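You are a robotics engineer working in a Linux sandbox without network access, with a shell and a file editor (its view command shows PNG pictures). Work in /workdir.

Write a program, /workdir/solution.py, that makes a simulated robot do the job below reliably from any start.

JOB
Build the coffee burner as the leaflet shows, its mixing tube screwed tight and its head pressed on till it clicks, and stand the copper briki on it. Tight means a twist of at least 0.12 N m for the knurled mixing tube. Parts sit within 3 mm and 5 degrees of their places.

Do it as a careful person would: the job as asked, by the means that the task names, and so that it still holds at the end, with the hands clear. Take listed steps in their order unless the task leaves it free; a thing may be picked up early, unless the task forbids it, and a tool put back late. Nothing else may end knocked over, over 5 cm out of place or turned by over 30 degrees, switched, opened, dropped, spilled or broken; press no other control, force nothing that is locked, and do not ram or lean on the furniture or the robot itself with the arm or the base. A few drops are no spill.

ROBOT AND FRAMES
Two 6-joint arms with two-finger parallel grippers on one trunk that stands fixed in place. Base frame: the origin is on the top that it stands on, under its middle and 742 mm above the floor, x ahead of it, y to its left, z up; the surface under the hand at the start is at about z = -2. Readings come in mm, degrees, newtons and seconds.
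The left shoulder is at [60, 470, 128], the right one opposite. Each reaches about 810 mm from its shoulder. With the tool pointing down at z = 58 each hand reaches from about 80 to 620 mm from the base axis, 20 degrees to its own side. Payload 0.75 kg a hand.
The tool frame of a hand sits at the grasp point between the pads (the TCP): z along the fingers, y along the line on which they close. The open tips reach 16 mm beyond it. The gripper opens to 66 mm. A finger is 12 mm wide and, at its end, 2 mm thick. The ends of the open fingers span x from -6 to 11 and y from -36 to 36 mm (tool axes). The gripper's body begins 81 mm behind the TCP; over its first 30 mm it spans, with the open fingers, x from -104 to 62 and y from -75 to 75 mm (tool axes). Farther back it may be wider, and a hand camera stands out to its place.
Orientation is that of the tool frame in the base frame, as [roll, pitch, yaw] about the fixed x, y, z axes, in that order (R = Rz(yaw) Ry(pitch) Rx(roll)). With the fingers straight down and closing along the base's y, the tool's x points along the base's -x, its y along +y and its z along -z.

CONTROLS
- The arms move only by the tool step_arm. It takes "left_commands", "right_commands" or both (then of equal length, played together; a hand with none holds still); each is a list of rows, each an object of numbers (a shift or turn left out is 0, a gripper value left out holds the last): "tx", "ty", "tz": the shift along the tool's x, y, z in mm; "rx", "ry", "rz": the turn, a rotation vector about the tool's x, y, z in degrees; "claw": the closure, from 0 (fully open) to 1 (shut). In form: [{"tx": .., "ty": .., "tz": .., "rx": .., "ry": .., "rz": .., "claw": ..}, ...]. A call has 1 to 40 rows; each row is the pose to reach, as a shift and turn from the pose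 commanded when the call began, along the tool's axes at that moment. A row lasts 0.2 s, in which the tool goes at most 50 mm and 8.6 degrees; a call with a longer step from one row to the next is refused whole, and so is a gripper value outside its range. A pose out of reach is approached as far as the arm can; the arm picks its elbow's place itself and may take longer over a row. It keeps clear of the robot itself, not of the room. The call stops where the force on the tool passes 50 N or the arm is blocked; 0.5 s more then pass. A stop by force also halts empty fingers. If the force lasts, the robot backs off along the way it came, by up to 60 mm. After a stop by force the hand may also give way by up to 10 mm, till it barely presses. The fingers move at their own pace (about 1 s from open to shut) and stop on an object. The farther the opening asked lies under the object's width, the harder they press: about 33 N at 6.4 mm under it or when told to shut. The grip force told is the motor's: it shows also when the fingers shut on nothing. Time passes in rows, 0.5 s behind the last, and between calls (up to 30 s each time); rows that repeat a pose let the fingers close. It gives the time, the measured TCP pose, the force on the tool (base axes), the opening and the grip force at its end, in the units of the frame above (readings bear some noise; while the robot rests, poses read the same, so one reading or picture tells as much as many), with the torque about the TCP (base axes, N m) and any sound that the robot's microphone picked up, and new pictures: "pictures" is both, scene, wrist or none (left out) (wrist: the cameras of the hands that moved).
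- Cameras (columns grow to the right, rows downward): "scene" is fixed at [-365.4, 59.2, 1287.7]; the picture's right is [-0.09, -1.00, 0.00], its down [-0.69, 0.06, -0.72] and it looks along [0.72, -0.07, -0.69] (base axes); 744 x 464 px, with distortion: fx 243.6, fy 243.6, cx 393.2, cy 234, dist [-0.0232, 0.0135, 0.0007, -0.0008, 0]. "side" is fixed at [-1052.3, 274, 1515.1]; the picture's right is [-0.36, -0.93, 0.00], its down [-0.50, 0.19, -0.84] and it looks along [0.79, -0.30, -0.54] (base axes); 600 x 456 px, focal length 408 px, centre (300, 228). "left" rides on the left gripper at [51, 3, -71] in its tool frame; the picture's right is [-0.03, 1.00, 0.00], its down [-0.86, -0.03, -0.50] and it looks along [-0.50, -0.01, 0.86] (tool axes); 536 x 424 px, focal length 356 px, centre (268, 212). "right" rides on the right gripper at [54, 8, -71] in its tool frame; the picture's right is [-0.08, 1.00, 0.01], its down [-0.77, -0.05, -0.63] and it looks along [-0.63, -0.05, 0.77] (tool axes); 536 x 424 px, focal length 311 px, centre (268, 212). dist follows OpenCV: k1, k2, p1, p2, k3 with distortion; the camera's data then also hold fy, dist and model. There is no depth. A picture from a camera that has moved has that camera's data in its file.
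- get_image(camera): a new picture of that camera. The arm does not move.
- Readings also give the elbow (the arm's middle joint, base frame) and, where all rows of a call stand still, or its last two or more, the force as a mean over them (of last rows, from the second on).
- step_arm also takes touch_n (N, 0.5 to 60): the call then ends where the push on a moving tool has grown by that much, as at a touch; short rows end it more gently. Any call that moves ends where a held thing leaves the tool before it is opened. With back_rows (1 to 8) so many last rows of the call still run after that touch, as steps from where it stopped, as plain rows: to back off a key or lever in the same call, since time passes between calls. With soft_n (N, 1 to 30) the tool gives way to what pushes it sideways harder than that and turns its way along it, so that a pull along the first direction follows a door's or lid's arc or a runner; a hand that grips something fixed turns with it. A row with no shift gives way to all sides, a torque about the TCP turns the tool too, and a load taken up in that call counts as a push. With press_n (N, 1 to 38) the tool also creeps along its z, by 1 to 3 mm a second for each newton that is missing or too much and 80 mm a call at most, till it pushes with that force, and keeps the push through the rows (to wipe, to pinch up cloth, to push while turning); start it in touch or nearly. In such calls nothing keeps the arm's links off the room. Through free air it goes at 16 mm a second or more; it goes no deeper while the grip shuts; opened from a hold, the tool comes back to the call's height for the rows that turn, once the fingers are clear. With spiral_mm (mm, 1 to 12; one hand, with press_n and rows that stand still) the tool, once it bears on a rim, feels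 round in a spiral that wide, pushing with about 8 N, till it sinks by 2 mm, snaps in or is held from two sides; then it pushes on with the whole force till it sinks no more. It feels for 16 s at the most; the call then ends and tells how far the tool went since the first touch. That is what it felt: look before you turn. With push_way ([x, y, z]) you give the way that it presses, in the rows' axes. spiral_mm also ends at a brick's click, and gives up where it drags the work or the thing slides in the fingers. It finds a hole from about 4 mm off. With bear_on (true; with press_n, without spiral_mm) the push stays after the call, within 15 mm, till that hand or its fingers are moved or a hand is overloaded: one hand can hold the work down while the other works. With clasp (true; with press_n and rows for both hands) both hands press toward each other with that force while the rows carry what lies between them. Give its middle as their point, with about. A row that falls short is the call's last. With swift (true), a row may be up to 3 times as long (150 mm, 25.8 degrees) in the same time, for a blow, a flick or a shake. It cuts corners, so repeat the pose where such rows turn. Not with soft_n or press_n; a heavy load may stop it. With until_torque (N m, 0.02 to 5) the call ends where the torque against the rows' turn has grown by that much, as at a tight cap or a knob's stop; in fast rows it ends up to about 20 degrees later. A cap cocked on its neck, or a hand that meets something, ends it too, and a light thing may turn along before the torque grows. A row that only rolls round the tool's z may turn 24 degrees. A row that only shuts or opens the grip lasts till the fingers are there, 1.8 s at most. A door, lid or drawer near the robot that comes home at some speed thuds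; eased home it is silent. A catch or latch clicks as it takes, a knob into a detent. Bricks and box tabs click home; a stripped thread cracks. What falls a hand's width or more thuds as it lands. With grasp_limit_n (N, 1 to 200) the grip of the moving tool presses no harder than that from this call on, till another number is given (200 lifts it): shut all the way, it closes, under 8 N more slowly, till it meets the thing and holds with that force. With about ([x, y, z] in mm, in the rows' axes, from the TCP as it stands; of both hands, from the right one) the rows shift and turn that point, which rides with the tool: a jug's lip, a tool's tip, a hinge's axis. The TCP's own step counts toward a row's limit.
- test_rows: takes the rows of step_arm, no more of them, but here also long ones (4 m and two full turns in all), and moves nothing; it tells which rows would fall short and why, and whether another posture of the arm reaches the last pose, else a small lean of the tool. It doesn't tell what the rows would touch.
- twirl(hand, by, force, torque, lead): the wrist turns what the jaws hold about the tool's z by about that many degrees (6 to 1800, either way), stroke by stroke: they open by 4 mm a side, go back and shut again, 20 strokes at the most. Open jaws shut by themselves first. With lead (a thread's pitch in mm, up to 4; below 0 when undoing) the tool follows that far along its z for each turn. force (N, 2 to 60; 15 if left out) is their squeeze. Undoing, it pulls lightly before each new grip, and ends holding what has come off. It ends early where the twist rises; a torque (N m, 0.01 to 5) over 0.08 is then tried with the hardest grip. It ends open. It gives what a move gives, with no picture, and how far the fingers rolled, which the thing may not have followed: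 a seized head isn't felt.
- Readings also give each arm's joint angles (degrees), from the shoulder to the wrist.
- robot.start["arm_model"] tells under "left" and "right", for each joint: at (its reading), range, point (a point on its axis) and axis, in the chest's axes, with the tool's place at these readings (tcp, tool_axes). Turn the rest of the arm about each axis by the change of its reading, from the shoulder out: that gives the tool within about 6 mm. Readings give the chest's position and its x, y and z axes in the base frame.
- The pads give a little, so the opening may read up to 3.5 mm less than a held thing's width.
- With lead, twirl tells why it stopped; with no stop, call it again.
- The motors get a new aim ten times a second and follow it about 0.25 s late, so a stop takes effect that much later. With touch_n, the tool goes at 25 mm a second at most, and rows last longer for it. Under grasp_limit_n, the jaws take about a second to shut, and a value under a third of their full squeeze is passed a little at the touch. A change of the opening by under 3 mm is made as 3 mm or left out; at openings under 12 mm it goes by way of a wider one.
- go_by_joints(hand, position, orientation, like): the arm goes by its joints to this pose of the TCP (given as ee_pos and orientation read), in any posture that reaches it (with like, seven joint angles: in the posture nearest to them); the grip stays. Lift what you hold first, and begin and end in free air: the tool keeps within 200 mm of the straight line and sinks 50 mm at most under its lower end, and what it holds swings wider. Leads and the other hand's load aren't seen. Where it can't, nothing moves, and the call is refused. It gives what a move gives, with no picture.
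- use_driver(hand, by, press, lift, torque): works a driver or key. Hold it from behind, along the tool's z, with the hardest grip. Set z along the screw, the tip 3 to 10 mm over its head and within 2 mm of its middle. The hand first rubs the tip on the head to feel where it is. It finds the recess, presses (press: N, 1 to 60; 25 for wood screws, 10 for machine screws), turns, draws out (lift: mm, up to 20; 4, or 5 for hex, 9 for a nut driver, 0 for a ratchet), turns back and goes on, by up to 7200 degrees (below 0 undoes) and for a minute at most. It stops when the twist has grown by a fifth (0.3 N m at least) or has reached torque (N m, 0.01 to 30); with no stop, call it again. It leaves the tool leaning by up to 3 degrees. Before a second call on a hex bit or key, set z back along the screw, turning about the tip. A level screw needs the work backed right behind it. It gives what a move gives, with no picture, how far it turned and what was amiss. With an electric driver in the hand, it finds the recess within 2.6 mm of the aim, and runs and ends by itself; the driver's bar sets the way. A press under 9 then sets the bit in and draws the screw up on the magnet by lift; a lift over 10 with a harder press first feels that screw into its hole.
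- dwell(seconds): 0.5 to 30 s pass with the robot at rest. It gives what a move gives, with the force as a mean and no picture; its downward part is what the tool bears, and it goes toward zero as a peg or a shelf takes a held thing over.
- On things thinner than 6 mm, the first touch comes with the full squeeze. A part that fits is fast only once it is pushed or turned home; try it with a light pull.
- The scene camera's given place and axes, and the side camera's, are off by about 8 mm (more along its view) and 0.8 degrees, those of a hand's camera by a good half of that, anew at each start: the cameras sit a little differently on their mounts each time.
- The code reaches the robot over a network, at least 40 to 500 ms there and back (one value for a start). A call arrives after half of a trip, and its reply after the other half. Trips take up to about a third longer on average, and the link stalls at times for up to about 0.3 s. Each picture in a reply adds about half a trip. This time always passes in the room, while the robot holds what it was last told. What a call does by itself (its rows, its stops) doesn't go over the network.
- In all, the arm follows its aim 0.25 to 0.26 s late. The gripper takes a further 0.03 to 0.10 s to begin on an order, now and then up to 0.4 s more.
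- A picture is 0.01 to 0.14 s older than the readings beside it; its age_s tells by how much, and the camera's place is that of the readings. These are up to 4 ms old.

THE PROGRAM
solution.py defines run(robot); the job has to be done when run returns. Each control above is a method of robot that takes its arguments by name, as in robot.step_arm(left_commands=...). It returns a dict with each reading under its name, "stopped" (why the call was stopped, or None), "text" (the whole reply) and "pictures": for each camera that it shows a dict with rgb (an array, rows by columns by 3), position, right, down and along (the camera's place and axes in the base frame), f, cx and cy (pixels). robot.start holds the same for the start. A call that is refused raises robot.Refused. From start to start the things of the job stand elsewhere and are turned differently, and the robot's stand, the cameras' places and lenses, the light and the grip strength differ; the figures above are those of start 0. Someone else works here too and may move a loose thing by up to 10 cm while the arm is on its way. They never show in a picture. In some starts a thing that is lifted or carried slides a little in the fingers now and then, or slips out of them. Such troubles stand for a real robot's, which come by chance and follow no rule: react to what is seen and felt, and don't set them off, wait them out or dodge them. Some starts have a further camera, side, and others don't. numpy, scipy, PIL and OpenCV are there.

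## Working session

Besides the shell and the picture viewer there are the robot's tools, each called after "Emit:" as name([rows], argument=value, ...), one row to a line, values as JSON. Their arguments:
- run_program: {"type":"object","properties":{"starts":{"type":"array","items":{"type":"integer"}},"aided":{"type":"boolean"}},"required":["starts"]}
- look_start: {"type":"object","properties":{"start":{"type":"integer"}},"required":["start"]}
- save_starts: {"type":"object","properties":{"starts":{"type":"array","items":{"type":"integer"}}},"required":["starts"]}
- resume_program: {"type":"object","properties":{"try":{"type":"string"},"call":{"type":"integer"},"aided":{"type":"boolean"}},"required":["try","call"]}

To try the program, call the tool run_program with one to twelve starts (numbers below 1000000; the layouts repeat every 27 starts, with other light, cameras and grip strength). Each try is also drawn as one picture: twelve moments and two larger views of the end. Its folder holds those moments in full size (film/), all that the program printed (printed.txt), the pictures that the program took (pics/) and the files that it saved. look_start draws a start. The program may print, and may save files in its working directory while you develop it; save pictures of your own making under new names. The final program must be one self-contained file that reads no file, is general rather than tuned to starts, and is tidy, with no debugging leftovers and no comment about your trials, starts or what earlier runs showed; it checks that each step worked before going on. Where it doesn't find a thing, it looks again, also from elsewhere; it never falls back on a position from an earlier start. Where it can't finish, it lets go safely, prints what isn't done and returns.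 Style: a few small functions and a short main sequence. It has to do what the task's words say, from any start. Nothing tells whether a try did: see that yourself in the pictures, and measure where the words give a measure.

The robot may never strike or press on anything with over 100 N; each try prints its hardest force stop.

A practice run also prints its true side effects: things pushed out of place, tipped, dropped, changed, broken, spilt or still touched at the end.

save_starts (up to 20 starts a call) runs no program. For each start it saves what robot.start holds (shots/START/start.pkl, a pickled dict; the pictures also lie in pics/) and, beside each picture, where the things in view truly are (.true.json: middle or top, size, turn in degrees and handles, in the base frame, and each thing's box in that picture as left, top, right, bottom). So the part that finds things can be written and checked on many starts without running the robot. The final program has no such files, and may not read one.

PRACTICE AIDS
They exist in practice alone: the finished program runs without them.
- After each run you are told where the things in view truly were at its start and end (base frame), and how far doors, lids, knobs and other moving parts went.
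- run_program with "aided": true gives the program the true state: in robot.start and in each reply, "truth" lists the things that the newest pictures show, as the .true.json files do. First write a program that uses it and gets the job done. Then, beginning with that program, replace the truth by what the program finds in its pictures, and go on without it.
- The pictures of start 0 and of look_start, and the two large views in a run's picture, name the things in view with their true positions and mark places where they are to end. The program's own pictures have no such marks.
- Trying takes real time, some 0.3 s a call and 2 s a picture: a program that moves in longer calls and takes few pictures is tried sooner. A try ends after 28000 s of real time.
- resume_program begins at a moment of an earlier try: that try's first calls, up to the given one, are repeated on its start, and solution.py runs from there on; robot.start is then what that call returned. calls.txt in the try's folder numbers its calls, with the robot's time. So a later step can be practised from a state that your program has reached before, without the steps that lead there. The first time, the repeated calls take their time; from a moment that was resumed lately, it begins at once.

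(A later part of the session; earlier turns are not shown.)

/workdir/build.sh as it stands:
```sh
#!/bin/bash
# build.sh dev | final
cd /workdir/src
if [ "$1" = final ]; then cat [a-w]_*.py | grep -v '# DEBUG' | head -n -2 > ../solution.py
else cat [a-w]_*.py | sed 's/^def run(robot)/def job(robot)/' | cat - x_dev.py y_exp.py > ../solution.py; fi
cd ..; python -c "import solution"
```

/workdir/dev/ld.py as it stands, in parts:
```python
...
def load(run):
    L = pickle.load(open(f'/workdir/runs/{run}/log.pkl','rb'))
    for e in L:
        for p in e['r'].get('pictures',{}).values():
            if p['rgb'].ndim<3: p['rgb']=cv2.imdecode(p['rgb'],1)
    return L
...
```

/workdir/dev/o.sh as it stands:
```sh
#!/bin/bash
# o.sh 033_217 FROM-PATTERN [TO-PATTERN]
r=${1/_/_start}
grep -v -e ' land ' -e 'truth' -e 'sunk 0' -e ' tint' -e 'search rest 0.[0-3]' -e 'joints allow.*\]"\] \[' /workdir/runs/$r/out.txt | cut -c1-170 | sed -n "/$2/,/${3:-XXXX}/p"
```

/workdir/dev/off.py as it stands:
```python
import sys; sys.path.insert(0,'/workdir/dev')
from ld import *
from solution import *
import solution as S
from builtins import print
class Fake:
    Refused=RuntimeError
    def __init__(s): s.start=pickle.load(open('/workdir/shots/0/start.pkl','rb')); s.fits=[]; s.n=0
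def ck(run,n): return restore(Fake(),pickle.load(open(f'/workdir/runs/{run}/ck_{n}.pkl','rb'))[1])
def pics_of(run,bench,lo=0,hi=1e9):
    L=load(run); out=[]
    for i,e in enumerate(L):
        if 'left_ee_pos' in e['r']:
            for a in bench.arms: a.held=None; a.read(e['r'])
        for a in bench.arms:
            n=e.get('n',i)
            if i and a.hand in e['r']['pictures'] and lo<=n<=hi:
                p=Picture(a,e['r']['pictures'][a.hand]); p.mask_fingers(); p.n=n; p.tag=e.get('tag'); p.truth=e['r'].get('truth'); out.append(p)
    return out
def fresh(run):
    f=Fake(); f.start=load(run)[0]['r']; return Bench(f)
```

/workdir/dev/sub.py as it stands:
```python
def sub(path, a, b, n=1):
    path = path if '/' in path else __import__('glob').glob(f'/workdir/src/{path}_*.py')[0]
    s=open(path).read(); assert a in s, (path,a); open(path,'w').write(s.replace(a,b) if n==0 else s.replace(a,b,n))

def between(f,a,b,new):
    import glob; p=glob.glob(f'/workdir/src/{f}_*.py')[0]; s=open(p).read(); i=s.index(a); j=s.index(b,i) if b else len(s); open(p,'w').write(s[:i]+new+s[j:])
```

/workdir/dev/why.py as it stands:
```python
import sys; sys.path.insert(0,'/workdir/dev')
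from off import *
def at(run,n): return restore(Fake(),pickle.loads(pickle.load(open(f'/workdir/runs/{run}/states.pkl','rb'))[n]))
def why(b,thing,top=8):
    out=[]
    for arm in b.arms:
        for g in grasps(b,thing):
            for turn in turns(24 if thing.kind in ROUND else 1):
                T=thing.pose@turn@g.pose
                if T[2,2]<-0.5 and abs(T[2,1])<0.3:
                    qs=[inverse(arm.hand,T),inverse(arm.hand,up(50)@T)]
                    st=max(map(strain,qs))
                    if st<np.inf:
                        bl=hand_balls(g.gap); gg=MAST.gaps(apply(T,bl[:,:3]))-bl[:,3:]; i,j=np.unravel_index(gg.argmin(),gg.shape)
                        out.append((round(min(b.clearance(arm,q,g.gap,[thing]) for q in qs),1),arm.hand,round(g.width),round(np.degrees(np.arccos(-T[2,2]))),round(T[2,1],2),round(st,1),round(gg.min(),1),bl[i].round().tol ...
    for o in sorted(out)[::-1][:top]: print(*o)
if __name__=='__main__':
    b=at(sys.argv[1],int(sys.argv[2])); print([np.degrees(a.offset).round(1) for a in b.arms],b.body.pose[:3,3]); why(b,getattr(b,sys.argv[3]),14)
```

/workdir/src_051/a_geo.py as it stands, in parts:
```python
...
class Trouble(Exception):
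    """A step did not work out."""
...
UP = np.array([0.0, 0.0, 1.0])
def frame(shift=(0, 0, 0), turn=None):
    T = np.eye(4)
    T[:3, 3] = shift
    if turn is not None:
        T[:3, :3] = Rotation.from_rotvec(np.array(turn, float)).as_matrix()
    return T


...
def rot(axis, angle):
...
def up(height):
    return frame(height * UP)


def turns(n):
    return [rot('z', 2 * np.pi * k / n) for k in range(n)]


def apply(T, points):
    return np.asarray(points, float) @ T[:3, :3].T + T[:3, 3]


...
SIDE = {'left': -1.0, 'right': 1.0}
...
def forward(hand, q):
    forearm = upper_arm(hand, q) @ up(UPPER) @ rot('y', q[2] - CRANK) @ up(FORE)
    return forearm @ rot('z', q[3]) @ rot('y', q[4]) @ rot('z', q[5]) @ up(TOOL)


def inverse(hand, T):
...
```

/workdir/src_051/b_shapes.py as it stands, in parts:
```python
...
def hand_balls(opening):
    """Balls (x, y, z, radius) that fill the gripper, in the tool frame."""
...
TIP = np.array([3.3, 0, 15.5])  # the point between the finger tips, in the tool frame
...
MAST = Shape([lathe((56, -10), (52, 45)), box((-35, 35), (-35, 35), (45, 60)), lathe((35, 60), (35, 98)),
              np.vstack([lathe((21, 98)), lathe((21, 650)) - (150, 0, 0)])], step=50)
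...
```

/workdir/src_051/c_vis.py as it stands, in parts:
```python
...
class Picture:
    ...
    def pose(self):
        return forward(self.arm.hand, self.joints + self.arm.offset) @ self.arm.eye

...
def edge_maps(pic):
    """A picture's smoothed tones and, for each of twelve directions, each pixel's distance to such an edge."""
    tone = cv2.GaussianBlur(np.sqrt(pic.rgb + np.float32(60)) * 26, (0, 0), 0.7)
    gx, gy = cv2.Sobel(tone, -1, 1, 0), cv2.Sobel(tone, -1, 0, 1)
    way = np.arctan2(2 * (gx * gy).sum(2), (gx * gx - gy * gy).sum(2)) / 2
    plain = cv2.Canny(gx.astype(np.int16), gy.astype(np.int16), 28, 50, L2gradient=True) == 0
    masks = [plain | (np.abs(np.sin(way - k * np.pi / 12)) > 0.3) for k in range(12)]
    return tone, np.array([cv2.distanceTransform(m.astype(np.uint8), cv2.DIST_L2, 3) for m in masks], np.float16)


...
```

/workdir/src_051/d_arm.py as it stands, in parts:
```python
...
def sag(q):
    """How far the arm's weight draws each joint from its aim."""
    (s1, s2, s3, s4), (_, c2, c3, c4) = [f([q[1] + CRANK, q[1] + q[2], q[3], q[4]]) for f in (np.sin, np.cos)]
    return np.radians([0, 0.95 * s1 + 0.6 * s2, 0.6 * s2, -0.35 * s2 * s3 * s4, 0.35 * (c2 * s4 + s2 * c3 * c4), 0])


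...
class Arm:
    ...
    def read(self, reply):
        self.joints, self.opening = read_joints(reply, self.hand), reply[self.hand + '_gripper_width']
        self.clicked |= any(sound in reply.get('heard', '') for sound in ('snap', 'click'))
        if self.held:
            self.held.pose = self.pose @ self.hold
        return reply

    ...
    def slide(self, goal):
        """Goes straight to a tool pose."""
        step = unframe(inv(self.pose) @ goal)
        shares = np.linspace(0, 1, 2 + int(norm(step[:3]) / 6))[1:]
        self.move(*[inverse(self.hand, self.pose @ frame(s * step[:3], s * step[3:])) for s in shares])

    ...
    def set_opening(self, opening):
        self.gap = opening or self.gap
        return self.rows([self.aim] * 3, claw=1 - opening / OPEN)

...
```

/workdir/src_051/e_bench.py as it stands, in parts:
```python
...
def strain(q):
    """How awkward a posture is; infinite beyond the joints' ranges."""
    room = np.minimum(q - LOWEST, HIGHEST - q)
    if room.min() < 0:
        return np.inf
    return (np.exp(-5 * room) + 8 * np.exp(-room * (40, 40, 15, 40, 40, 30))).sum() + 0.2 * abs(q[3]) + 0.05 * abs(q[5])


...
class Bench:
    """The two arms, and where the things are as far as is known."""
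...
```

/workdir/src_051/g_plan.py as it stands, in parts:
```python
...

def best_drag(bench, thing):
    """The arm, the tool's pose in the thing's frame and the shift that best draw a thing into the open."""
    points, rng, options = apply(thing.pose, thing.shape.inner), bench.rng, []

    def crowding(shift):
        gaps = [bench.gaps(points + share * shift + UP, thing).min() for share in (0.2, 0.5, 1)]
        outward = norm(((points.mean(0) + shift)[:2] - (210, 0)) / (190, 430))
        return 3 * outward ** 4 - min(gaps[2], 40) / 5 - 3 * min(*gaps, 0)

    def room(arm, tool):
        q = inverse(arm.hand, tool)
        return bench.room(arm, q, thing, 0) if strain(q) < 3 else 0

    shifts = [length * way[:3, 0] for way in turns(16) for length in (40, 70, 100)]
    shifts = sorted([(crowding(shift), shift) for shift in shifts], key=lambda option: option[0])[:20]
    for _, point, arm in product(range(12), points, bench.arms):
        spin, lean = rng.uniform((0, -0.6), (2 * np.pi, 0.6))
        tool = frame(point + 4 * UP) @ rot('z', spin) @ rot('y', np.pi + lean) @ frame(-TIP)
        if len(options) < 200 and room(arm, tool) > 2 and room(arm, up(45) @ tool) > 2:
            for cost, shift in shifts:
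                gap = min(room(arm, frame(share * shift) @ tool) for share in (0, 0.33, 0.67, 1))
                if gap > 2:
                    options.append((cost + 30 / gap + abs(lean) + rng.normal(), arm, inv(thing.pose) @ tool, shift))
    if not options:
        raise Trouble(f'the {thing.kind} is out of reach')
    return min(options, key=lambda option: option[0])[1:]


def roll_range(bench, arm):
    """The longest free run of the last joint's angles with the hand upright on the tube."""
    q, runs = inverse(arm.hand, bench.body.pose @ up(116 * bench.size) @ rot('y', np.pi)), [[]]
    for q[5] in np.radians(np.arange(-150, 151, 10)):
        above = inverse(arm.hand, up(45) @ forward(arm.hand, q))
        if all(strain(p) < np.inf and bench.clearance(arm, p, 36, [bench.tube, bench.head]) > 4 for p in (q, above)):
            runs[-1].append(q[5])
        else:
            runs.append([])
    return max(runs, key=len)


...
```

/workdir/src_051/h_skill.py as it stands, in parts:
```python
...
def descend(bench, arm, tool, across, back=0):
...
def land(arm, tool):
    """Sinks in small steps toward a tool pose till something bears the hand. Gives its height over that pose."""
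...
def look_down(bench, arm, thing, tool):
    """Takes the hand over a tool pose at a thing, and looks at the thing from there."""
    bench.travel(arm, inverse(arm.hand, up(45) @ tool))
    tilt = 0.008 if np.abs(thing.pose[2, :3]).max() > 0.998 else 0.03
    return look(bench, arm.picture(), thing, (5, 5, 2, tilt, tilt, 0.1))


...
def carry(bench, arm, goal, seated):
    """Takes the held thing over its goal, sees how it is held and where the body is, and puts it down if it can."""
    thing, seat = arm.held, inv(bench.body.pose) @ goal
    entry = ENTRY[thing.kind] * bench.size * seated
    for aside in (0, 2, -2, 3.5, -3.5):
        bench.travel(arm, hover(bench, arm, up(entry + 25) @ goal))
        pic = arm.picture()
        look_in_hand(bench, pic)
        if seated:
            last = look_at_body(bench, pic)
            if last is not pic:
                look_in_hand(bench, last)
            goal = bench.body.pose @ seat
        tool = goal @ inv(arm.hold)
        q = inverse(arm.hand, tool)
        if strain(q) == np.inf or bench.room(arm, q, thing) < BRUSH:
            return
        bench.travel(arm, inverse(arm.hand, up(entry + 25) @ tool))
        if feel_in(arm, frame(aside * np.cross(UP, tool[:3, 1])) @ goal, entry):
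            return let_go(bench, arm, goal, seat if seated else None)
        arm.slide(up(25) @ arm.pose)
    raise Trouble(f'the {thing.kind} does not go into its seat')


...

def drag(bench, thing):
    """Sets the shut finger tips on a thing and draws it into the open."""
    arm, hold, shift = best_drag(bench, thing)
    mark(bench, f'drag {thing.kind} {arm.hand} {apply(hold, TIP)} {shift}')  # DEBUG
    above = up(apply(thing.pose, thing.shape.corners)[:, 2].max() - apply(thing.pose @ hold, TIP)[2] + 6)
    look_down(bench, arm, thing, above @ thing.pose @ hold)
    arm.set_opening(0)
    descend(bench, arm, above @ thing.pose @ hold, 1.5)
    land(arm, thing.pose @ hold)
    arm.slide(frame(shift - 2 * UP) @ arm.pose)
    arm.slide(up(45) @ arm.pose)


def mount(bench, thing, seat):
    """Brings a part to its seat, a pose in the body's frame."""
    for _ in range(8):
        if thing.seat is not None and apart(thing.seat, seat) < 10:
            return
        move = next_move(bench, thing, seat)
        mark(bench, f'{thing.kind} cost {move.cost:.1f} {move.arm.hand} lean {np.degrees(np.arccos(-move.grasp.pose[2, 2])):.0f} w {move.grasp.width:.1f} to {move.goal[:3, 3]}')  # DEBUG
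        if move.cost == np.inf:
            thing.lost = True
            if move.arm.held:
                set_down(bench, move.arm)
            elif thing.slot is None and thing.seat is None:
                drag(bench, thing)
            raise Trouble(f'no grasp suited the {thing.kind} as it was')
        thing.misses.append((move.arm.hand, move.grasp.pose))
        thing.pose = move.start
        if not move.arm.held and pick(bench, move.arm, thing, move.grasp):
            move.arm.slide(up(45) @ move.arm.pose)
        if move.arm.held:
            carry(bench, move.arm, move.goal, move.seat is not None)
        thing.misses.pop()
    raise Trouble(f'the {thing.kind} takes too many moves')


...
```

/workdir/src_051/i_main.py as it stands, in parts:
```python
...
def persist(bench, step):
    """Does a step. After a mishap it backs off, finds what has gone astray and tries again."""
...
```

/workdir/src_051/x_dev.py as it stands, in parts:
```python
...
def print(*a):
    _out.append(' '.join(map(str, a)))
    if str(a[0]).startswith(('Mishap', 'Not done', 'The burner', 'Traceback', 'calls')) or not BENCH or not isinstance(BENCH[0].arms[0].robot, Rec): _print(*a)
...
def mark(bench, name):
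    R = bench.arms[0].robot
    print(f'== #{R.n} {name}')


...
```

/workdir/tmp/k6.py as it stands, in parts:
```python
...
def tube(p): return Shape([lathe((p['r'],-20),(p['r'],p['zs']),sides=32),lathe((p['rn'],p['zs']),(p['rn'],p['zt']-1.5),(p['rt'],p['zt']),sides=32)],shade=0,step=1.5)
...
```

```bash
cd /workdir && grep -B70 'does not go into' runs/052_start295/out.txt | grep -e '==' -e grip| cut -c1-120; grep -A22 '#817 over' runs/052_start295/out.txt | grep land | cut -c1-60; grep -A16 'does not go into' runs/052_start295/out.txt | cut -c1-100; python - <<'E'
import pickle,numpy as np
L={e['n']:e for e in pickle.load(open('/workdir/runs/052_start295/log.pkl','rb'))}
for n in list(range(816,826))+list(range(868,882)):
    r=L[n]['r']; print(n,[(t['centre'],t['yaw'],t['tilt']) for t in r.get('truth',[]) if t['name']=='pot rest' and t['centre'][2]>127],r.get('right_force'),r.get('left_force'))
e=L[103]; print(L[102]['r']['left_joint angles'],e['r']['left_joint angles'],e['r']['left_ee_pos'],len(e['kw']['left_commands']))
E
python dev/ms.py 052_295:809,829,861 052_291:575,577,579
```

```text
== #766 rest cost 8.3 right lean 41 w 4.1 to [177.16 172.74  87.1 ]
   #781 grip 3.0 -1.1
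      #818 land 20.9 [ 0.22 -0.88]
      #819 land 20.5 [ 0.41 -0.12]
      #821 land 20.9 [0.17 1.73]
      #823 land 20.7 [0.78 3.68]
      #834 land 20.8 [-0.44 -0.03]
      #835 land 20.9 [-0.08  1.23]
      #837 land 20.8 [0.3  1.97]
      #839 land 20.6 [-0.18  5.02]
Mishap: the rest does not go into its seat
   !! #878 ["right joints allow a turn about the tool's z of: [190.0, -150.0]"] [66.0, 3.0]
== #880 rest cost 2.2 right lean 35 w 3.0 to [177.78 174.66  86.71]
   #882 in hand rest 0.77 [ 0.01 -0.13 -0.13] [ 0.18 -0.02  0.02]
   #885 look body 0.58 [-0.44 -0.82 -0.37] [-0.01  0.15 -0.15] 1
   #885 in hand rest 0.85 [-0.1  -0.08  0.06] [ 0.03 -0.02 -0.16]
   #904 over [-0.34 -0.31 26.12] [ 0.36  0.06 -0.04]
   sunk 0
      #905 land 16.1 [-2.07 -1.8 ]
      #906 land 7.6 [-2.46 -1.78]
      #907 land 7.4 [-2.05 -1.  ]
   sunk 1.5
      #909 land 2.5 [-2.61  2.3 ]
      #910 land 1.6 [-2.62  2.78]
      #911 land 1.4 [-2.66  2.5 ]
   #918 look body 0.8 [-0.28 -0.84 -0.06] [-0.04 -0.05  0.  ] 1
   #920 look rest 0.83 [-0.19  0.6   0.64] [ 2.52 -2.97  0.4 ] 0.95
816 [([187.0, 154.0, 152.0], 91.0, 6)] [-1.3, -3.4, -3.3] [3.1, 0.1, 3.0]
817 [([187.0, 153.0, 152.0], 91.0, 6)] [-1.5, -5.2, -2.0] [3.4, 0.0, 3.0]
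818 [([187.0, 152.0, 146.0], 91.0, 6)] [-1.7, -5.3, 0.4] [3.3, -0.6, 3.7]
819 [([187.0, 153.0, 146.0], 91.0, 6)] [-1.1, -4.5, 3.4] [4.1, 0.2, 3.0]
820 [([187.0, 154.0, 146.0], 91.0, 6)] [1.2, 1.8, 5.0] [3.0, -0.3, 3.1]
821 [([187.0, 154.0, 146.0], 91.0, 6)] [-2.7, -10.6, 1.1] [2.9, 0.0, 3.5]
822 [([188.0, 156.0, 146.0], 91.0, 6)] [-0.5, -1.0, 2.9] [4.1, -0.4, 3.5]
823 [([188.0, 156.0, 146.0], 91.0, 6)] [-2.6, -11.3, 0.8] [3.4, -1.2, 3.1]
824 [([189.0, 156.0, 169.0], 91.0, 6)] [-2.4, -12.5, -4.9] [3.3, -0.8, 2.7]
825 [([160.0, 178.0, 166.0], 91.0, 6)] [-0.1, -0.6, 1.7] [3.1, -0.5, 3.1]
868 [([187.0, 159.0, 150.0], 91.0, 7)] [3.4, 13.0, 2.7] [2.8, 0.1, 2.1]
869 [([187.0, 158.0, 152.0], 91.0, 7)] [3.3, 14.9, 2.7] [2.9, 0.3, 3.9]
870 [([187.0, 158.0, 146.0], 91.0, 7)] [-2.7, -9.0, -2.3] [2.5, -0.5, 2.8]
871 [([187.0, 160.0, 146.0], 91.0, 7)] [-0.9, -5.8, 3.5] [2.5, 0.1, 3.4]
872 [([187.0, 160.0, 146.0], 91.0, 7)] [-2.4, -10.9, 0.8] [3.8, 0.1, 3.0]
873 [([187.0, 160.0, 146.0], 91.0, 7)] [-2.8, -10.4, 2.1] [2.5, 0.2, 2.5]
874 [([186.0, 161.0, 146.0], 91.0, 7)] [-0.1, -2.8, 4.5] [3.3, -0.8, 2.9]
875 [([186.0, 161.0, 146.0], 91.0, 7)] [-3.5, -11.6, 1.2] [3.4, -0.2, 3.0]
876 [([187.0, 160.0, 146.0], 91.0, 6)] [-2.1, -10.7, 0.3] [3.5, -1.0, 3.1]
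877 [([187.0, 161.0, 146.0], 91.0, 6)] [-3.0, -12.5, 0.2] [2.8, -0.1, 3.4]
878 [([188.0, 160.0, 169.0], 91.0, 6)] [-1.7, -12.5, -4.8] [2.8, -0.5, 2.2]
879 [([188.0, 161.0, 168.0], 91.0, 6)] [0.9, 4.7, 1.9] [3.4, -0.2, 3.4]
880 [([186.0, 148.0, 192.0], 91.0, 5)] [1.1, 2.6, -3.2] [2.9, 0.3, 3.7]
881 [([157.0, 157.0, 177.0], 91.0, 8)] [3.5, 14.8, 2.9] [3.3, 0.1, 2.3]
[80.4, -11.6, 0.0, 103.6, -4.5, 73.7, 124.5] [66.3, -16.3, 0.0, 140.4, 1.0, 82.8, 7.6] [109.4, 348.3, 86.4] 20
```

View /workdir/tmp/a.png

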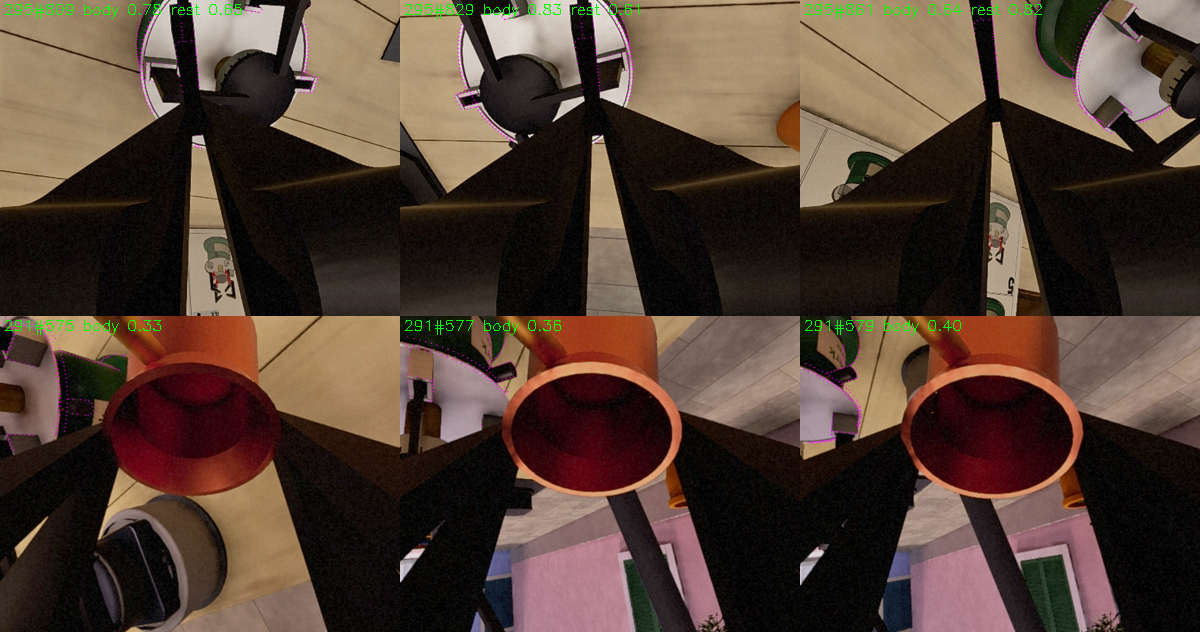

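```bash
cd /workdir && awk 'NR>98 && NR<150 {printf "%s:%s ", $1, substr($4,1,2)}' runs/051_start291/calls.txt; echo; grep -h -A9 ' drag ' runs/04*/out.txt runs/03[5-9]*/out.txt | grep -c 'drag'
```

```text
99:st 100:ge 101:st 102:st 103:st 104:st 105:ge 106:st 107:st 108:st 109:st 110:st 111:st 112:st 113:st 114:st 115:st 116:st 117:go 118:st 119:st 120:ge 121:st 122:ge 123:st 124:ge 125:st 126:ge 127:st 128:ge 129:st 130:ge 131:st 132:ge 133:st 134:ge 135:st 136:st 137:go 138:st 139:ge 140:st 141:ge 142:st 143:ge 144:st 145:ge 146:st 147:ge 148:st 149:ge 
75
```

```bash
cd /workdir && cat > src/y_exp.py <<'E'
RESUME = None
MAX_MISHAPS = 4
INJECT = {}
def job(R):
    bench = Bench(R)
    for s in (get_bearings, find_lost, lambda b: mount(b, b.tube, up(95 * b.size))): persist(bench, s)
E
./build.sh
```

```text
(no output)
```

Emit:
resume_program(try="051_start291", call=120, aided=true)

```text
start 291: the program crashed; ended at 298 s after 0 calls; force stops 0; side effects: none; picture: runs/053_start291/film.png
truly, at the start (base frame, mm): burner body middle [159.0, 9.0, 51.0], turned -82.0 degrees; flame cap middle [260.0, 188.0, 2.0], turned -73.0 degrees; pot rest middle [226.0, -288.0, 34.0], turned -118.0 degrees; pot rest middle [257.0, -304.0, 34.0], turned -118.0 degrees; pot rest middle [288.0, -321.0, 34.0], turned -118.0 degrees; pot rest middle [319.0, -337.0, 34.0], turned -118.0 degrees; copper briki middle [96.0, -149.0, 39.0], turned -164.0 degrees; knurled mixing tube middle [9.0, 80.0, 7.0], turned 156.0 degrees; burner head middle [89.0, 259.0, 4.0], turned 117.0 degrees; cappuccino cup middle [550.0, 586.0, 31.0], turned -49.0 degrees; pot rest rack middle [266.0, -325.0, 7.0], turned -118.0 degrees; leaflet middle [497.0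, 132.0, 134.0], turned -78.0 degrees; wine jug middle [464.0, 876.0, 54.0], turned -34.0 degrees
truly, at the end (base frame, mm): burner body middle [159.0, 9.0, 51.0], turned -82.0 degrees; flame cap middle [260.0, 188.0, 2.0], turned -73.0 degrees; pot rest middle [226.0, -288.0, 34.0], turned -118.0 degrees; pot rest middle [257.0, -304.0, 34.0], turned -118.0 degrees; pot rest middle [288.0, -321.0, 34.0], turned -118.0 degrees; pot rest middle [319.0, -337.0, 34.0], turned -118.0 degrees; copper briki middle [96.0, -149.0, 39.0], turned -164.0 degrees; knurled mixing tube middle [-4.0, 62.0, 7.0], turned -111.0 degrees; burner head middle [89.0, 259.0, 4.0], turned 117.0 degrees; pot rest rack middle [266.0, -325.0, 7.0], turned -118.0 degrees
Traceback "solution.py", line 1743, in run
    job(R)
    ~~~^^^
  File "solution.py", line 1757, in job
    bench = Bench(R)
  File "solution.py", line 1663, in init
    _init(self, robot); BENCH[:] = [self]
    ~~~~~^^^^^^^^^^^^^
  File "solution.py", line 553, in __init__
    self.arms = [Arm(robot, hand) for hand in SIDE]
                 ~~~^^^^^^^^^^^^^
  File "solution.py", line 406, in __init__
    camera = robot.start['pictures'][hand]
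             ~~~~~~~~~~~~~~~~~~~~~~~^^^^^^
KeyError: 'right'

calls 0 cpu 0
Traceback (most recent call last):
  File "solution.py", line 1749, in run
    STATES[R.n] = pickle.dumps(state(BENCH[0])); pickle.dump(STATES, open('states.pkl', 'wb'))
                                     ~~~~~^^^
IndexError: list index out of range
```

```bash
cd /workdir && dev/o.sh 053_291 'search tube' | cut -c1-130
```

```text
(no output)
```

```bash
cd /workdir && cat > src/y_exp.py <<'E'
RESUME = None
MAX_MISHAPS = 3
INJECT = {}
def job(R):
    R.start = dict(R.start, pictures={h: R.get_image(camera=h)['pictures'][h] for h in SIDE})
    R.start = dict(R.dwell(seconds=0.5), pictures=R.start['pictures'])
    bench = Bench(R)
    for s in (get_bearings, find_lost, lambda b: mount(b, b.tube, up(95 * b.size))): persist(bench, s)
E
./build.sh
```

```text
(no output)
```

Emit:
resume_program(try="051_start291", call=120, aided=true)

```text
start 291: the program ran to its end; ended at 784 s after 264 calls; force stops 0; side effects: none; picture: runs/054_start291/film.png
truly, at the start (base frame, mm): burner body middle [159.0, 9.0, 51.0], turned -82.0 degrees; flame cap middle [260.0, 188.0, 2.0], turned -73.0 degrees; pot rest middle [226.0, -288.0, 34.0], turned -118.0 degrees; pot rest middle [257.0, -304.0, 34.0], turned -118.0 degrees; pot rest middle [288.0, -321.0, 34.0], turned -118.0 degrees; pot rest middle [319.0, -337.0, 34.0], turned -118.0 degrees; copper briki middle [96.0, -149.0, 39.0], turned -164.0 degrees; knurled mixing tube middle [9.0, 80.0, 7.0], turned 156.0 degrees; burner head middle [89.0, 259.0, 4.0], turned 117.0 degrees; cappuccino cup middle [550.0, 586.0, 31.0], turned -49.0 degrees; pot rest rack middle [266.0, -325.0, 7.0], turned -118.0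 degrees; leaflet middle [497.0, 132.0, 134.0], turned -78.0 degrees; wine jug middle [464.0, 876.0, 54.0], turned -34.0 degrees
truly, at the end (base frame, mm): burner body middle [159.0, 9.0, 51.0], turned -82.0 degrees; flame cap middle [260.0, 188.0, 2.0], turned -73.0 degrees; pot rest middle [226.0, -288.0, 34.0], turned -118.0 degrees; pot rest middle [257.0, -304.0, 34.0], turned -118.0 degrees; pot rest middle [288.0, -321.0, 34.0], turned -118.0 degrees; pot rest middle [319.0, -337.0, 34.0], turned -118.0 degrees; copper briki middle [96.0, -149.0, 39.0], turned -164.0 degrees; knurled mixing tube middle [16.0, 63.0, 7.0], turned -98.0 degrees; burner head middle [89.0, 259.0, 4.0], turned 117.0 degrees; pot rest rack middle [266.0, -325.0, 7.0], turned -118.0 degrees; leaflet middle [497.0, 132.0, 134.0], turned -78.0 degrees
Mishap: no grasp suited the tube as it was
Mishap: no grasp suited the tube as it was
Mishap: no grasp suited the tube as it was
Mishap: no grasp suited the tube as it was
Traceback ind_lost, lambda b: mount(b, b.tube, up(95 * b.size))): persist(bench, s)
                                                                                     ~~~~~~~^^^^^^^^^^
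  File "solution.py", line 1575, in persist
    mishap(bench, attempt)  # DEBUG
    ~~~~~~^^^^^^^^^^^^^^^^
  File "solution.py", line 1686, in mishap
    if R.mishaps > MAX_MISHAPS: raise RuntimeError('too many mishaps')
                                ^^^^^^^^^^^^^^^^^^^^^^^^^^^^^^^^^^^^^^
RuntimeError: too many mishaps

calls 264 cpu 47
```

```bash
cd /workdir && dev/o.sh 054_291 'search tube' | cut -c1-130
```

```text
   search tube 0.63 [ 9.85 55.16  5.69] [-1.  0.  0.]
== #93 tube cost inf left lean 0 w 21.5 to [151.94   8.13  87.66]
== #93 drag tube left [ 1.54  0.27 36.45] [49.5 49.5  0. ]
   #95 look tube 0.73 [-1.87  1.24 -0.13] [-0.01 -0.02 -0.96] 0.97
   #100 down [ 0.83 -0.03 -0.19  0.07  0.03 -0.1 ]
Mishap: no grasp suited the tube as it was
   search tube 0.44 [21.28 58.15  5.56] [-1.  0. -0.]
   search tube 0.64 [24.13 68.46  5.69] [-1.  0.  0.]
== #145 tube cost inf left lean 0 w 21.5 to [151.94   8.13  87.66]
== #145 drag tube left [-2.66 -5.18  9.48] [64.67 26.79  0.  ]
   #148 look tube 0.83 [-0.85  1.41 -0.09] [0.   0.01 0.3 ] 1
   #153 down [ 0.36 -0.77  0.41  0.21  0.22 -0.07]
Mishap: no grasp suited the tube as it was
   search tube 0.6 [32.01 68.2   5.6 ] [-1. -0.  0.]
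== #195 tube cost inf left lean 0 w 21.5 to [151.94   8.13  87.66]
== #195 drag tube left [-4.52 -5.19  6.13] [64.67 26.79  0.  ]
   #199 look tube 0.82 [-3.78 -2.28 -0.2 ] [ 0.    0.01 -1.57] 1
   #204 down [-0.09 -0.03 -0.25  0.04  0.2   0.1 ]
Mishap: no grasp suited the tube as it was
   search tube 0.65 [30.75 66.14  5.4 ] [-1. -0.  0.]
== #247 tube cost inf left lean 0 w 21.5 to [151.94   8.13  87.66]
== #247 drag tube left [-3.57 -1.57  1.59] [64.67 26.79  0.  ]
   #251 look tube 0.82 [-0.83  1.16 -0.07] [-0.01 -0.    0.26] 1
   #259 down [ 0.52  0.23 -0.39  0.14  0.06 -0.08]
Mishap: no grasp suited the tube as it was
Traceback ind_lost, lambda b: mount(b, b.tube, up(95 * b.size))): persist(bench, s)
                                                                                     ~~~~~~~^^^^^^^^^^
  File "solution.py", line 1575, in persist
    mishap(bench, attempt)  # DEBUG
    ~~~~~~^^^^^^^^^^^^^^^^
  File "solution.py", line 1686, in mishap
    if R.mishaps > MAX_MISHAPS: raise RuntimeError('too many mishaps')
                                ^^^^^^^^^^^^^^^^^^^^^^^^^^^^^^^^^^^^^^
RuntimeError: too many mishaps

calls 264 cpu 47
```

```bash
cd /workdir && python - <<'E'
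import sys; sys.path.insert(0,'dev')
from sub import *
between('g','def best_drag','def roll_range','''def ways_out(bench, thing):
    """The shifts along the table that best take a thing into the open, each with a cost."""
    points = apply(thing.pose, thing.shape.inner)

    def crowding(shift):
        gaps = [bench.gaps(points + share * shift + UP, thing).min() for share in (0, 0.2, 0.5, 1)]
        outward = norm(((points.mean(0) + shift)[:2] - (210, 0)) / (190, 430))
        return 3 * outward ** 4 - min(gaps[3], 40) / 5 - 3 * min(*gaps, 0)

    shifts = [length * way[:3, 0] for way in turns(24) for length in (40, 70, 100)]
    return sorted([(crowding(shift), shift) for shift in shifts], key=lambda option: option[0])[:24]


def drag_starts(bench, thing, shift):
    """Random spots for the finger tips, with their strokes and costs: behind a thing and, less sure, on its top."""
    points, way, gap = apply(thing.pose, thing.shape.inner), shift / norm(shift), bench.rng.uniform(10, 20)
    line = points.mean(0) - np.arange(120, -20, -2)[:, None] * way
    behind = line[(norm((line[:, None] - points)[..., :2], axis=2).min(1) < gap).argmax()]
    column = bench.rng.choice(points) + np.arange(70)[:, None] * UP
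    top = column[thing.shape.gaps(apply(inv(thing.pose), column)).min(1) < 0][-1]
    return (np.r_[behind[:2], bench.table], shift + gap * way, 0), (top, shift, 5)


def best_drag(bench, thing):
    """The arm, the tool's pose in the thing's frame and the stroke that best bring a thing into the open."""
    def room(arm, tool):
        q = inverse(arm.hand, tool)
        return bench.room(arm, q, thing, 0) if strain(q) < 3 else 0

    options, balls = [], hand_balls(0)
    for (cost, shift), arm, _ in product(ways_out(bench, thing), bench.arms, range(25)):
        for tip, stroke, doubt in drag_starts(bench, thing, shift):
            spin, lean, cant = bench.rng.uniform(-1, 1, 3) * (np.pi, 0.6, 0.35)
            tool = frame(tip) @ rot('z', spin) @ rot('y', np.pi + lean) @ rot('x', cant) @ frame(-TIP)
            clear = thing.shape.gaps(apply(inv(thing.pose) @ up(doubt) @ tool, balls[:, :3])).min(1) > balls[:, 3]
            if clear.all() and room(arm, tool) > 2:
                gap = min(room(arm, frame(step) @ tool) for step in (45 * UP, stroke / 3, stroke / 1.5, stroke))
                if gap > 2:
                    fault = cost + doubt + 20 / gap + abs(lean) + bench.rng.normal()
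                    options.append((fault, arm, inv(thing.pose) @ tool, stroke))
    if not options:
        raise Trouble(f'the {thing.kind} is out of reach')
    return min(options, key=lambda option: option[0])[1:]


''')
between('h','def drag(bench','def mount','''def drag(bench, thing):
    """Sets the shut finger tips down behind or on a thing and slides it into the open."""
    arm, hold, stroke = best_drag(bench, thing)
    mark(bench, f'drag {thing.kind} {arm.hand} {apply(thing.pose @ hold, TIP)} {stroke}')  # DEBUG
    look_down(bench, arm, thing, up(7) @ thing.pose @ hold)
    arm.set_opening(0)
    descend(bench, arm, up(7) @ thing.pose @ hold, 1.5)
    land(arm, thing.pose @ hold)
    arm.slide(frame(stroke - 2 * UP) @ arm.pose)
    arm.slide(up(45) @ arm.pose)


''')
sub('h',"(0, 2, -2, 3.5, -3.5)","(0, 2.5, -2.5, 5.5, -5.5)")
sub('i',"range(12)","range(20)")
E
cat > src/y_exp.py <<'E'
RESUME = ('054_start291', 93)
MAX_MISHAPS = 4
INJECT = {}
def experiment(bench):
    bench.tube.lost = False
    persist(bench, lambda b: mount(b, b.tube, up(95 * b.size)))
E
./build.sh; python - <<'E'
import sys,re,glob,time; sys.path.insert(0,'/workdir/dev')
from why import *
for r in ['054_start291','045_start274','043_start270','043_start269','042_start261']:
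    for n,k in re.findall(r'== #(\d+) drag (\w+)',open(f'/workdir/runs/{r}/out.txt').read())[:5]:
        b=at(r,int(n)); th=[t for t in b.kit if t.kind==k and t.lost][0]; t0=time.time()
        try:
            arm,hold,stroke=S.best_drag(b,th); print(r[-3:],n,k,S.apply(th.pose,th.shape.inner).mean(0).round(),arm.hand,S.apply(th.pose@hold,S.TIP).round(),stroke.round(),round(time.time()-t0,1))
        except S.Trouble as e: print(r,n,e)
E
```

```text
291 93 tube [-6. 60.  5.] left [-4. 68. 13.] [87. 50.  0.] 1.2
291 145 tube [ 8. 69.  5.] left [16. 67. 15.] [20. 35.  0.] 1.3
291 195 tube [16. 69.  5.] left [12. 76. 14.] [87. 50.  0.] 1.3
291 247 tube [15. 67.  5.] left [17. 77. 11.] [28. 28.  0.] 1.3
274 728 rest [ 265. -297.    4.] right [ 258. -262.    4.] [49. 49.  0.] 0.8
270 832 rest [ 242. -478.   29.] right [ 237. -475.   32.] [-18. -68.   0.] 0.7
270 890 rest [ 233. -477.   29.] right [ 228. -479.   37.] [  0. 100.   0.] 0.7
270 936 rest [ 234. -475.   29.] right [ 222. -475.   38.] [-18.  68.   0.] 0.7
270 988 rest [ 238. -503.   -2.] right [ 249. -513.   -0.] [ -0. -70.   0.] 0.6
270 1041 rest [ 238. -507.   -4.] right [ 290. -521.   -4.] [-57.  15.   0.] 0.7
269 736 rest [222. -39.  -2.] right [231. -26.  -0.] [-97.  26.   0.] 1.7
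269 904 briki [ 126. -210.   29.] right [  80. -210.   -4.] [83.  0.  0.] 1.3
269 956 briki [ 124. -218.   30.] right [  80. -230.   -4.] [110.  29.   0.] 1.2
269 1008 briki [ 120. -219.   30.] right [  75. -231.   -4.] [110.  29.   0.] 1.2
269 1059 briki [ 120. -222.   31.] right [ 120. -318.   -4.] [ 0. 89.  0.] 1.2
261 721 rest [304. -65.  22.] right [304. -78.  31.] [49. 49.  0.] 1.1
261 775 rest [316. -32.   5.] left [319. -61.  31.] [39. 10.  0.] 0.9
261 857 rest [314. -34.   7.] right [319. -63.  32.] [28. 28.  0.] 0.9
261 939 rest [310. -35.   7.] left [308. -59.  30.] [10. 39.  0.] 0.9
261 1104 rest [323. -44.  -2.] right [333. -58.  -0.] [20. 35.  0.] 1.2
```

```bash
cd /workdir && python - <<'E'
import sys,re,glob,time; sys.path.insert(0,'/workdir/dev')
from why import *
b=at('054_start291',93); th=b.tube; arm=b.arms[0]
print(np.degrees(arm.offset).round(1), th.pose.round(2))
print([(round(c,1),s.round().tolist()[:2]) for c,s in S.ways_out(b,th)])
rng=np.random.default_rng(0)
for tip in [(-40,55,-6),(-40,62,-6),(-38,50,-6),(30,55,-6)]:
    o=[]
    for _ in range(600):
        spin, lean, cant = rng.uniform(-1, 1, 3) * (np.pi, 0.6, 0.35)
        tool = frame(tip) @ rot('z', spin) @ rot('y', np.pi + lean) @ rot('x', cant) @ frame(-TIP)
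        q=inverse('left',tool)
        if strain(q)<3:
            bl=hand_balls(0); g1=(MAST.gaps(apply(tool,bl[:,:3])).min(1)-bl[:,3]).min()
            T2=forward('left',q-arm.offset-sag(q))
            o.append((round(b.room(arm,q,th,0),1),round(g1,1),apply(T2,TIP).round().tolist()))
    print(tip,len(o),sum(x[0]>2 for x in o),sorted(o)[::-1][:3])
why(b,th)
E
grep -h -o "would meet the robot's body" runs/0[345]*/out.txt | wc -l; python dev/ms.py 054_291:95,148 -c
```

```text
[-0.6  0.3 -0.5  0.6  1.2 -4. ] [[-0.   -0.34 -0.94  9.85]
 [ 0.   -0.94  0.34 55.16]
 [-1.    0.    0.    5.69]
 [ 0.    0.    0.    1.  ]]
[(np.float64(13.6), [87.0, 50.0]), (np.float64(14.2), [71.0, 71.0]), (np.float64(14.3), [61.0, 35.0]), (np.float64(14.9), [49.0, 49.0]), (np.float64(15.0), [68.0, 18.0]), (np.float64(15.1), [50.0, 87.0]), (np.float64(15.7), [35.0, 61.0]), (np.float64(16.6), [26.0, 97.0]), (np.float64(16.6), [97.0, 26.0]), (np.float64(16.9), [18.0, 68.0]), (np.float64(17.4), [70.0, 0.0]), (np.float64(18.3), [20.0, 35.0]), (np.float64(18.3), [28.0, 28.0]), (np.float64(18.5), [0.0, 70.0]), (np.float64(18.8), [10.0, 39.0]), (np.float64(18.9), [0.0, 100.0]), (np.float64(18.9), [35.0, 20.0]), (np.float64(19.6), [0.0, 40.0]), (np.float64(20.3), [39.0, 10.0]), (np.float64(20.4), [100.0, 0.0]), (np.float64(20.5), [-18.0, 68.0]), (np.float64(20.9), [-10.0, 39.0]), (np.float64(21.4), [68.0, -18.0]), (np.float64(21.6), [97.0, -26.0])]
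(-40, 55, -6) 551 54 [(np.float64(7.4), np.float64(8.5), [-40.0, 53.0, 0.0]), (np.float64(7.1), np.float64(8.8), [-40.0, 52.0, 0.0]), (np.float64(7.0), np.float64(8.8), [-40.0, 52.0, 1.0])]
(-40, 62, -6) 549 85 [(np.float64(13.5), np.float64(14.4), [-40.0, 60.0, -0.0]), (np.float64(13.0), np.float64(14.8), [-40.0, 59.0, 1.0]), (np.float64(12.4), np.float64(13.8), [-41.0, 59.0, 1.0])]
(-38, 50, -6) 539 1 [(np.float64(2.1), np.float64(3.4), [-39.0, 47.0, 1.0]), (np.float64(1.6), np.float64(3.3), [-38.0, 47.0, 1.0]), (np.float64(1.2), np.float64(3.7), [-38.0, 45.0, 2.0])]
(30, 55, -6) 544 6 [(np.float64(3.1), np.float64(3.1), [38.0, 50.0, 2.0]), (np.float64(2.9), np.float64(2.9), [39.0, 51.0, 1.0]), (np.float64(2.9), np.float64(2.9), [38.0, 51.0, 1.0])]
-8.6 right 39 15 0.0 9.3 -8.6 [48.0, 0.0, -85.0, 20.0] 2
-11.2 left 39 30 -0.0 3.0 -7.2 [0.0, 27.0, 14.0, 2.0] 0
-11.3 left 39 30 0.0 4.8 -7.6 [7.0, -27.0, 14.0, 2.0] 0
-13.1 left 39 15 0.0 3.0 -8.6 [48.0, 0.0, -85.0, 20.0] 2
-13.1 left 21 51 -0.26 0.7 -10.8 [0.0, -17.0, 14.0, 2.0] 0
-13.4 left 21 43 -0.26 0.6 -11.0 [0.0, -17.0, 14.0, 2.0] 0
-13.6 left 21 51 0.26 0.4 -10.9 [7.0, 17.0, 14.0, 2.0] 0
-13.8 left 21 43 0.26 0.4 -11.1 [7.0, 17.0, 14.0, 2.0] 0
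30
```

View /workdir/tmp/a.png

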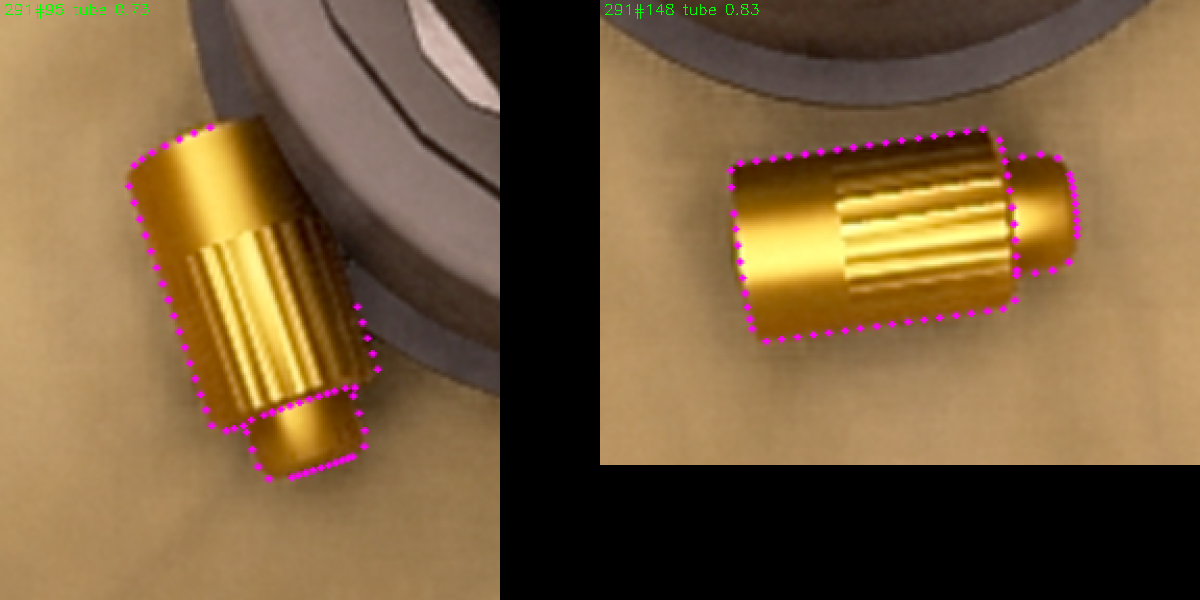

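```bash
cd /workdir; ls; ls src; wc -l src/*; cat src/y_exp.py; cat build.sh; ls runs 2>/dev/null | tail -20
```

```text
build.sh
dev
mont.py
pics
runs
shots
solution.py
src
src_030
src_035
src_042
src_044
src_051
src_old_015
start0
tmp
a_geo.py
b_shapes.py
c_vis.py
d_arm.py
e_bench.py
f_find.py
g_plan.py
h_skill.py
i_main.py
x_dev.py
y_exp.py
  129 src/a_geo.py
  120 src/b_shapes.py
  127 src/c_vis.py
  145 src/d_arm.py
  228 src/e_bench.py
  327 src/f_find.py
  184 src/g_plan.py
  317 src/h_skill.py
   42 src/i_main.py
  149 src/x_dev.py
    6 src/y_exp.py
 1774 total
RESUME = ('054_start291', 93)
MAX_MISHAPS = 4
INJECT = {}
def experiment(bench):
    bench.tube.lost = False
    persist(bench, lambda b: mount(b, b.tube, up(95 * b.size)))
#!/bin/bash
# build.sh dev | final
cd /workdir/src
if [ "$1" = final ]; then cat [a-w]_*.py | grep -v '# DEBUG' | head -n -2 > ../solution.py
else cat [a-w]_*.py | sed 's/^def run(robot)/def job(robot)/' | cat - x_dev.py y_exp.py > ../solution.py; fi
cd ..; python -c "import solution"
049_start281
049_start282
049_start283
049_start284
049_start285
049_start286
049_start287
050_start285
051_start288
051_start289
051_start290
051_start291
051_start292
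051_start293
051_start294
051_start295
052_start291
052_start295
053_start291
054_start291
```

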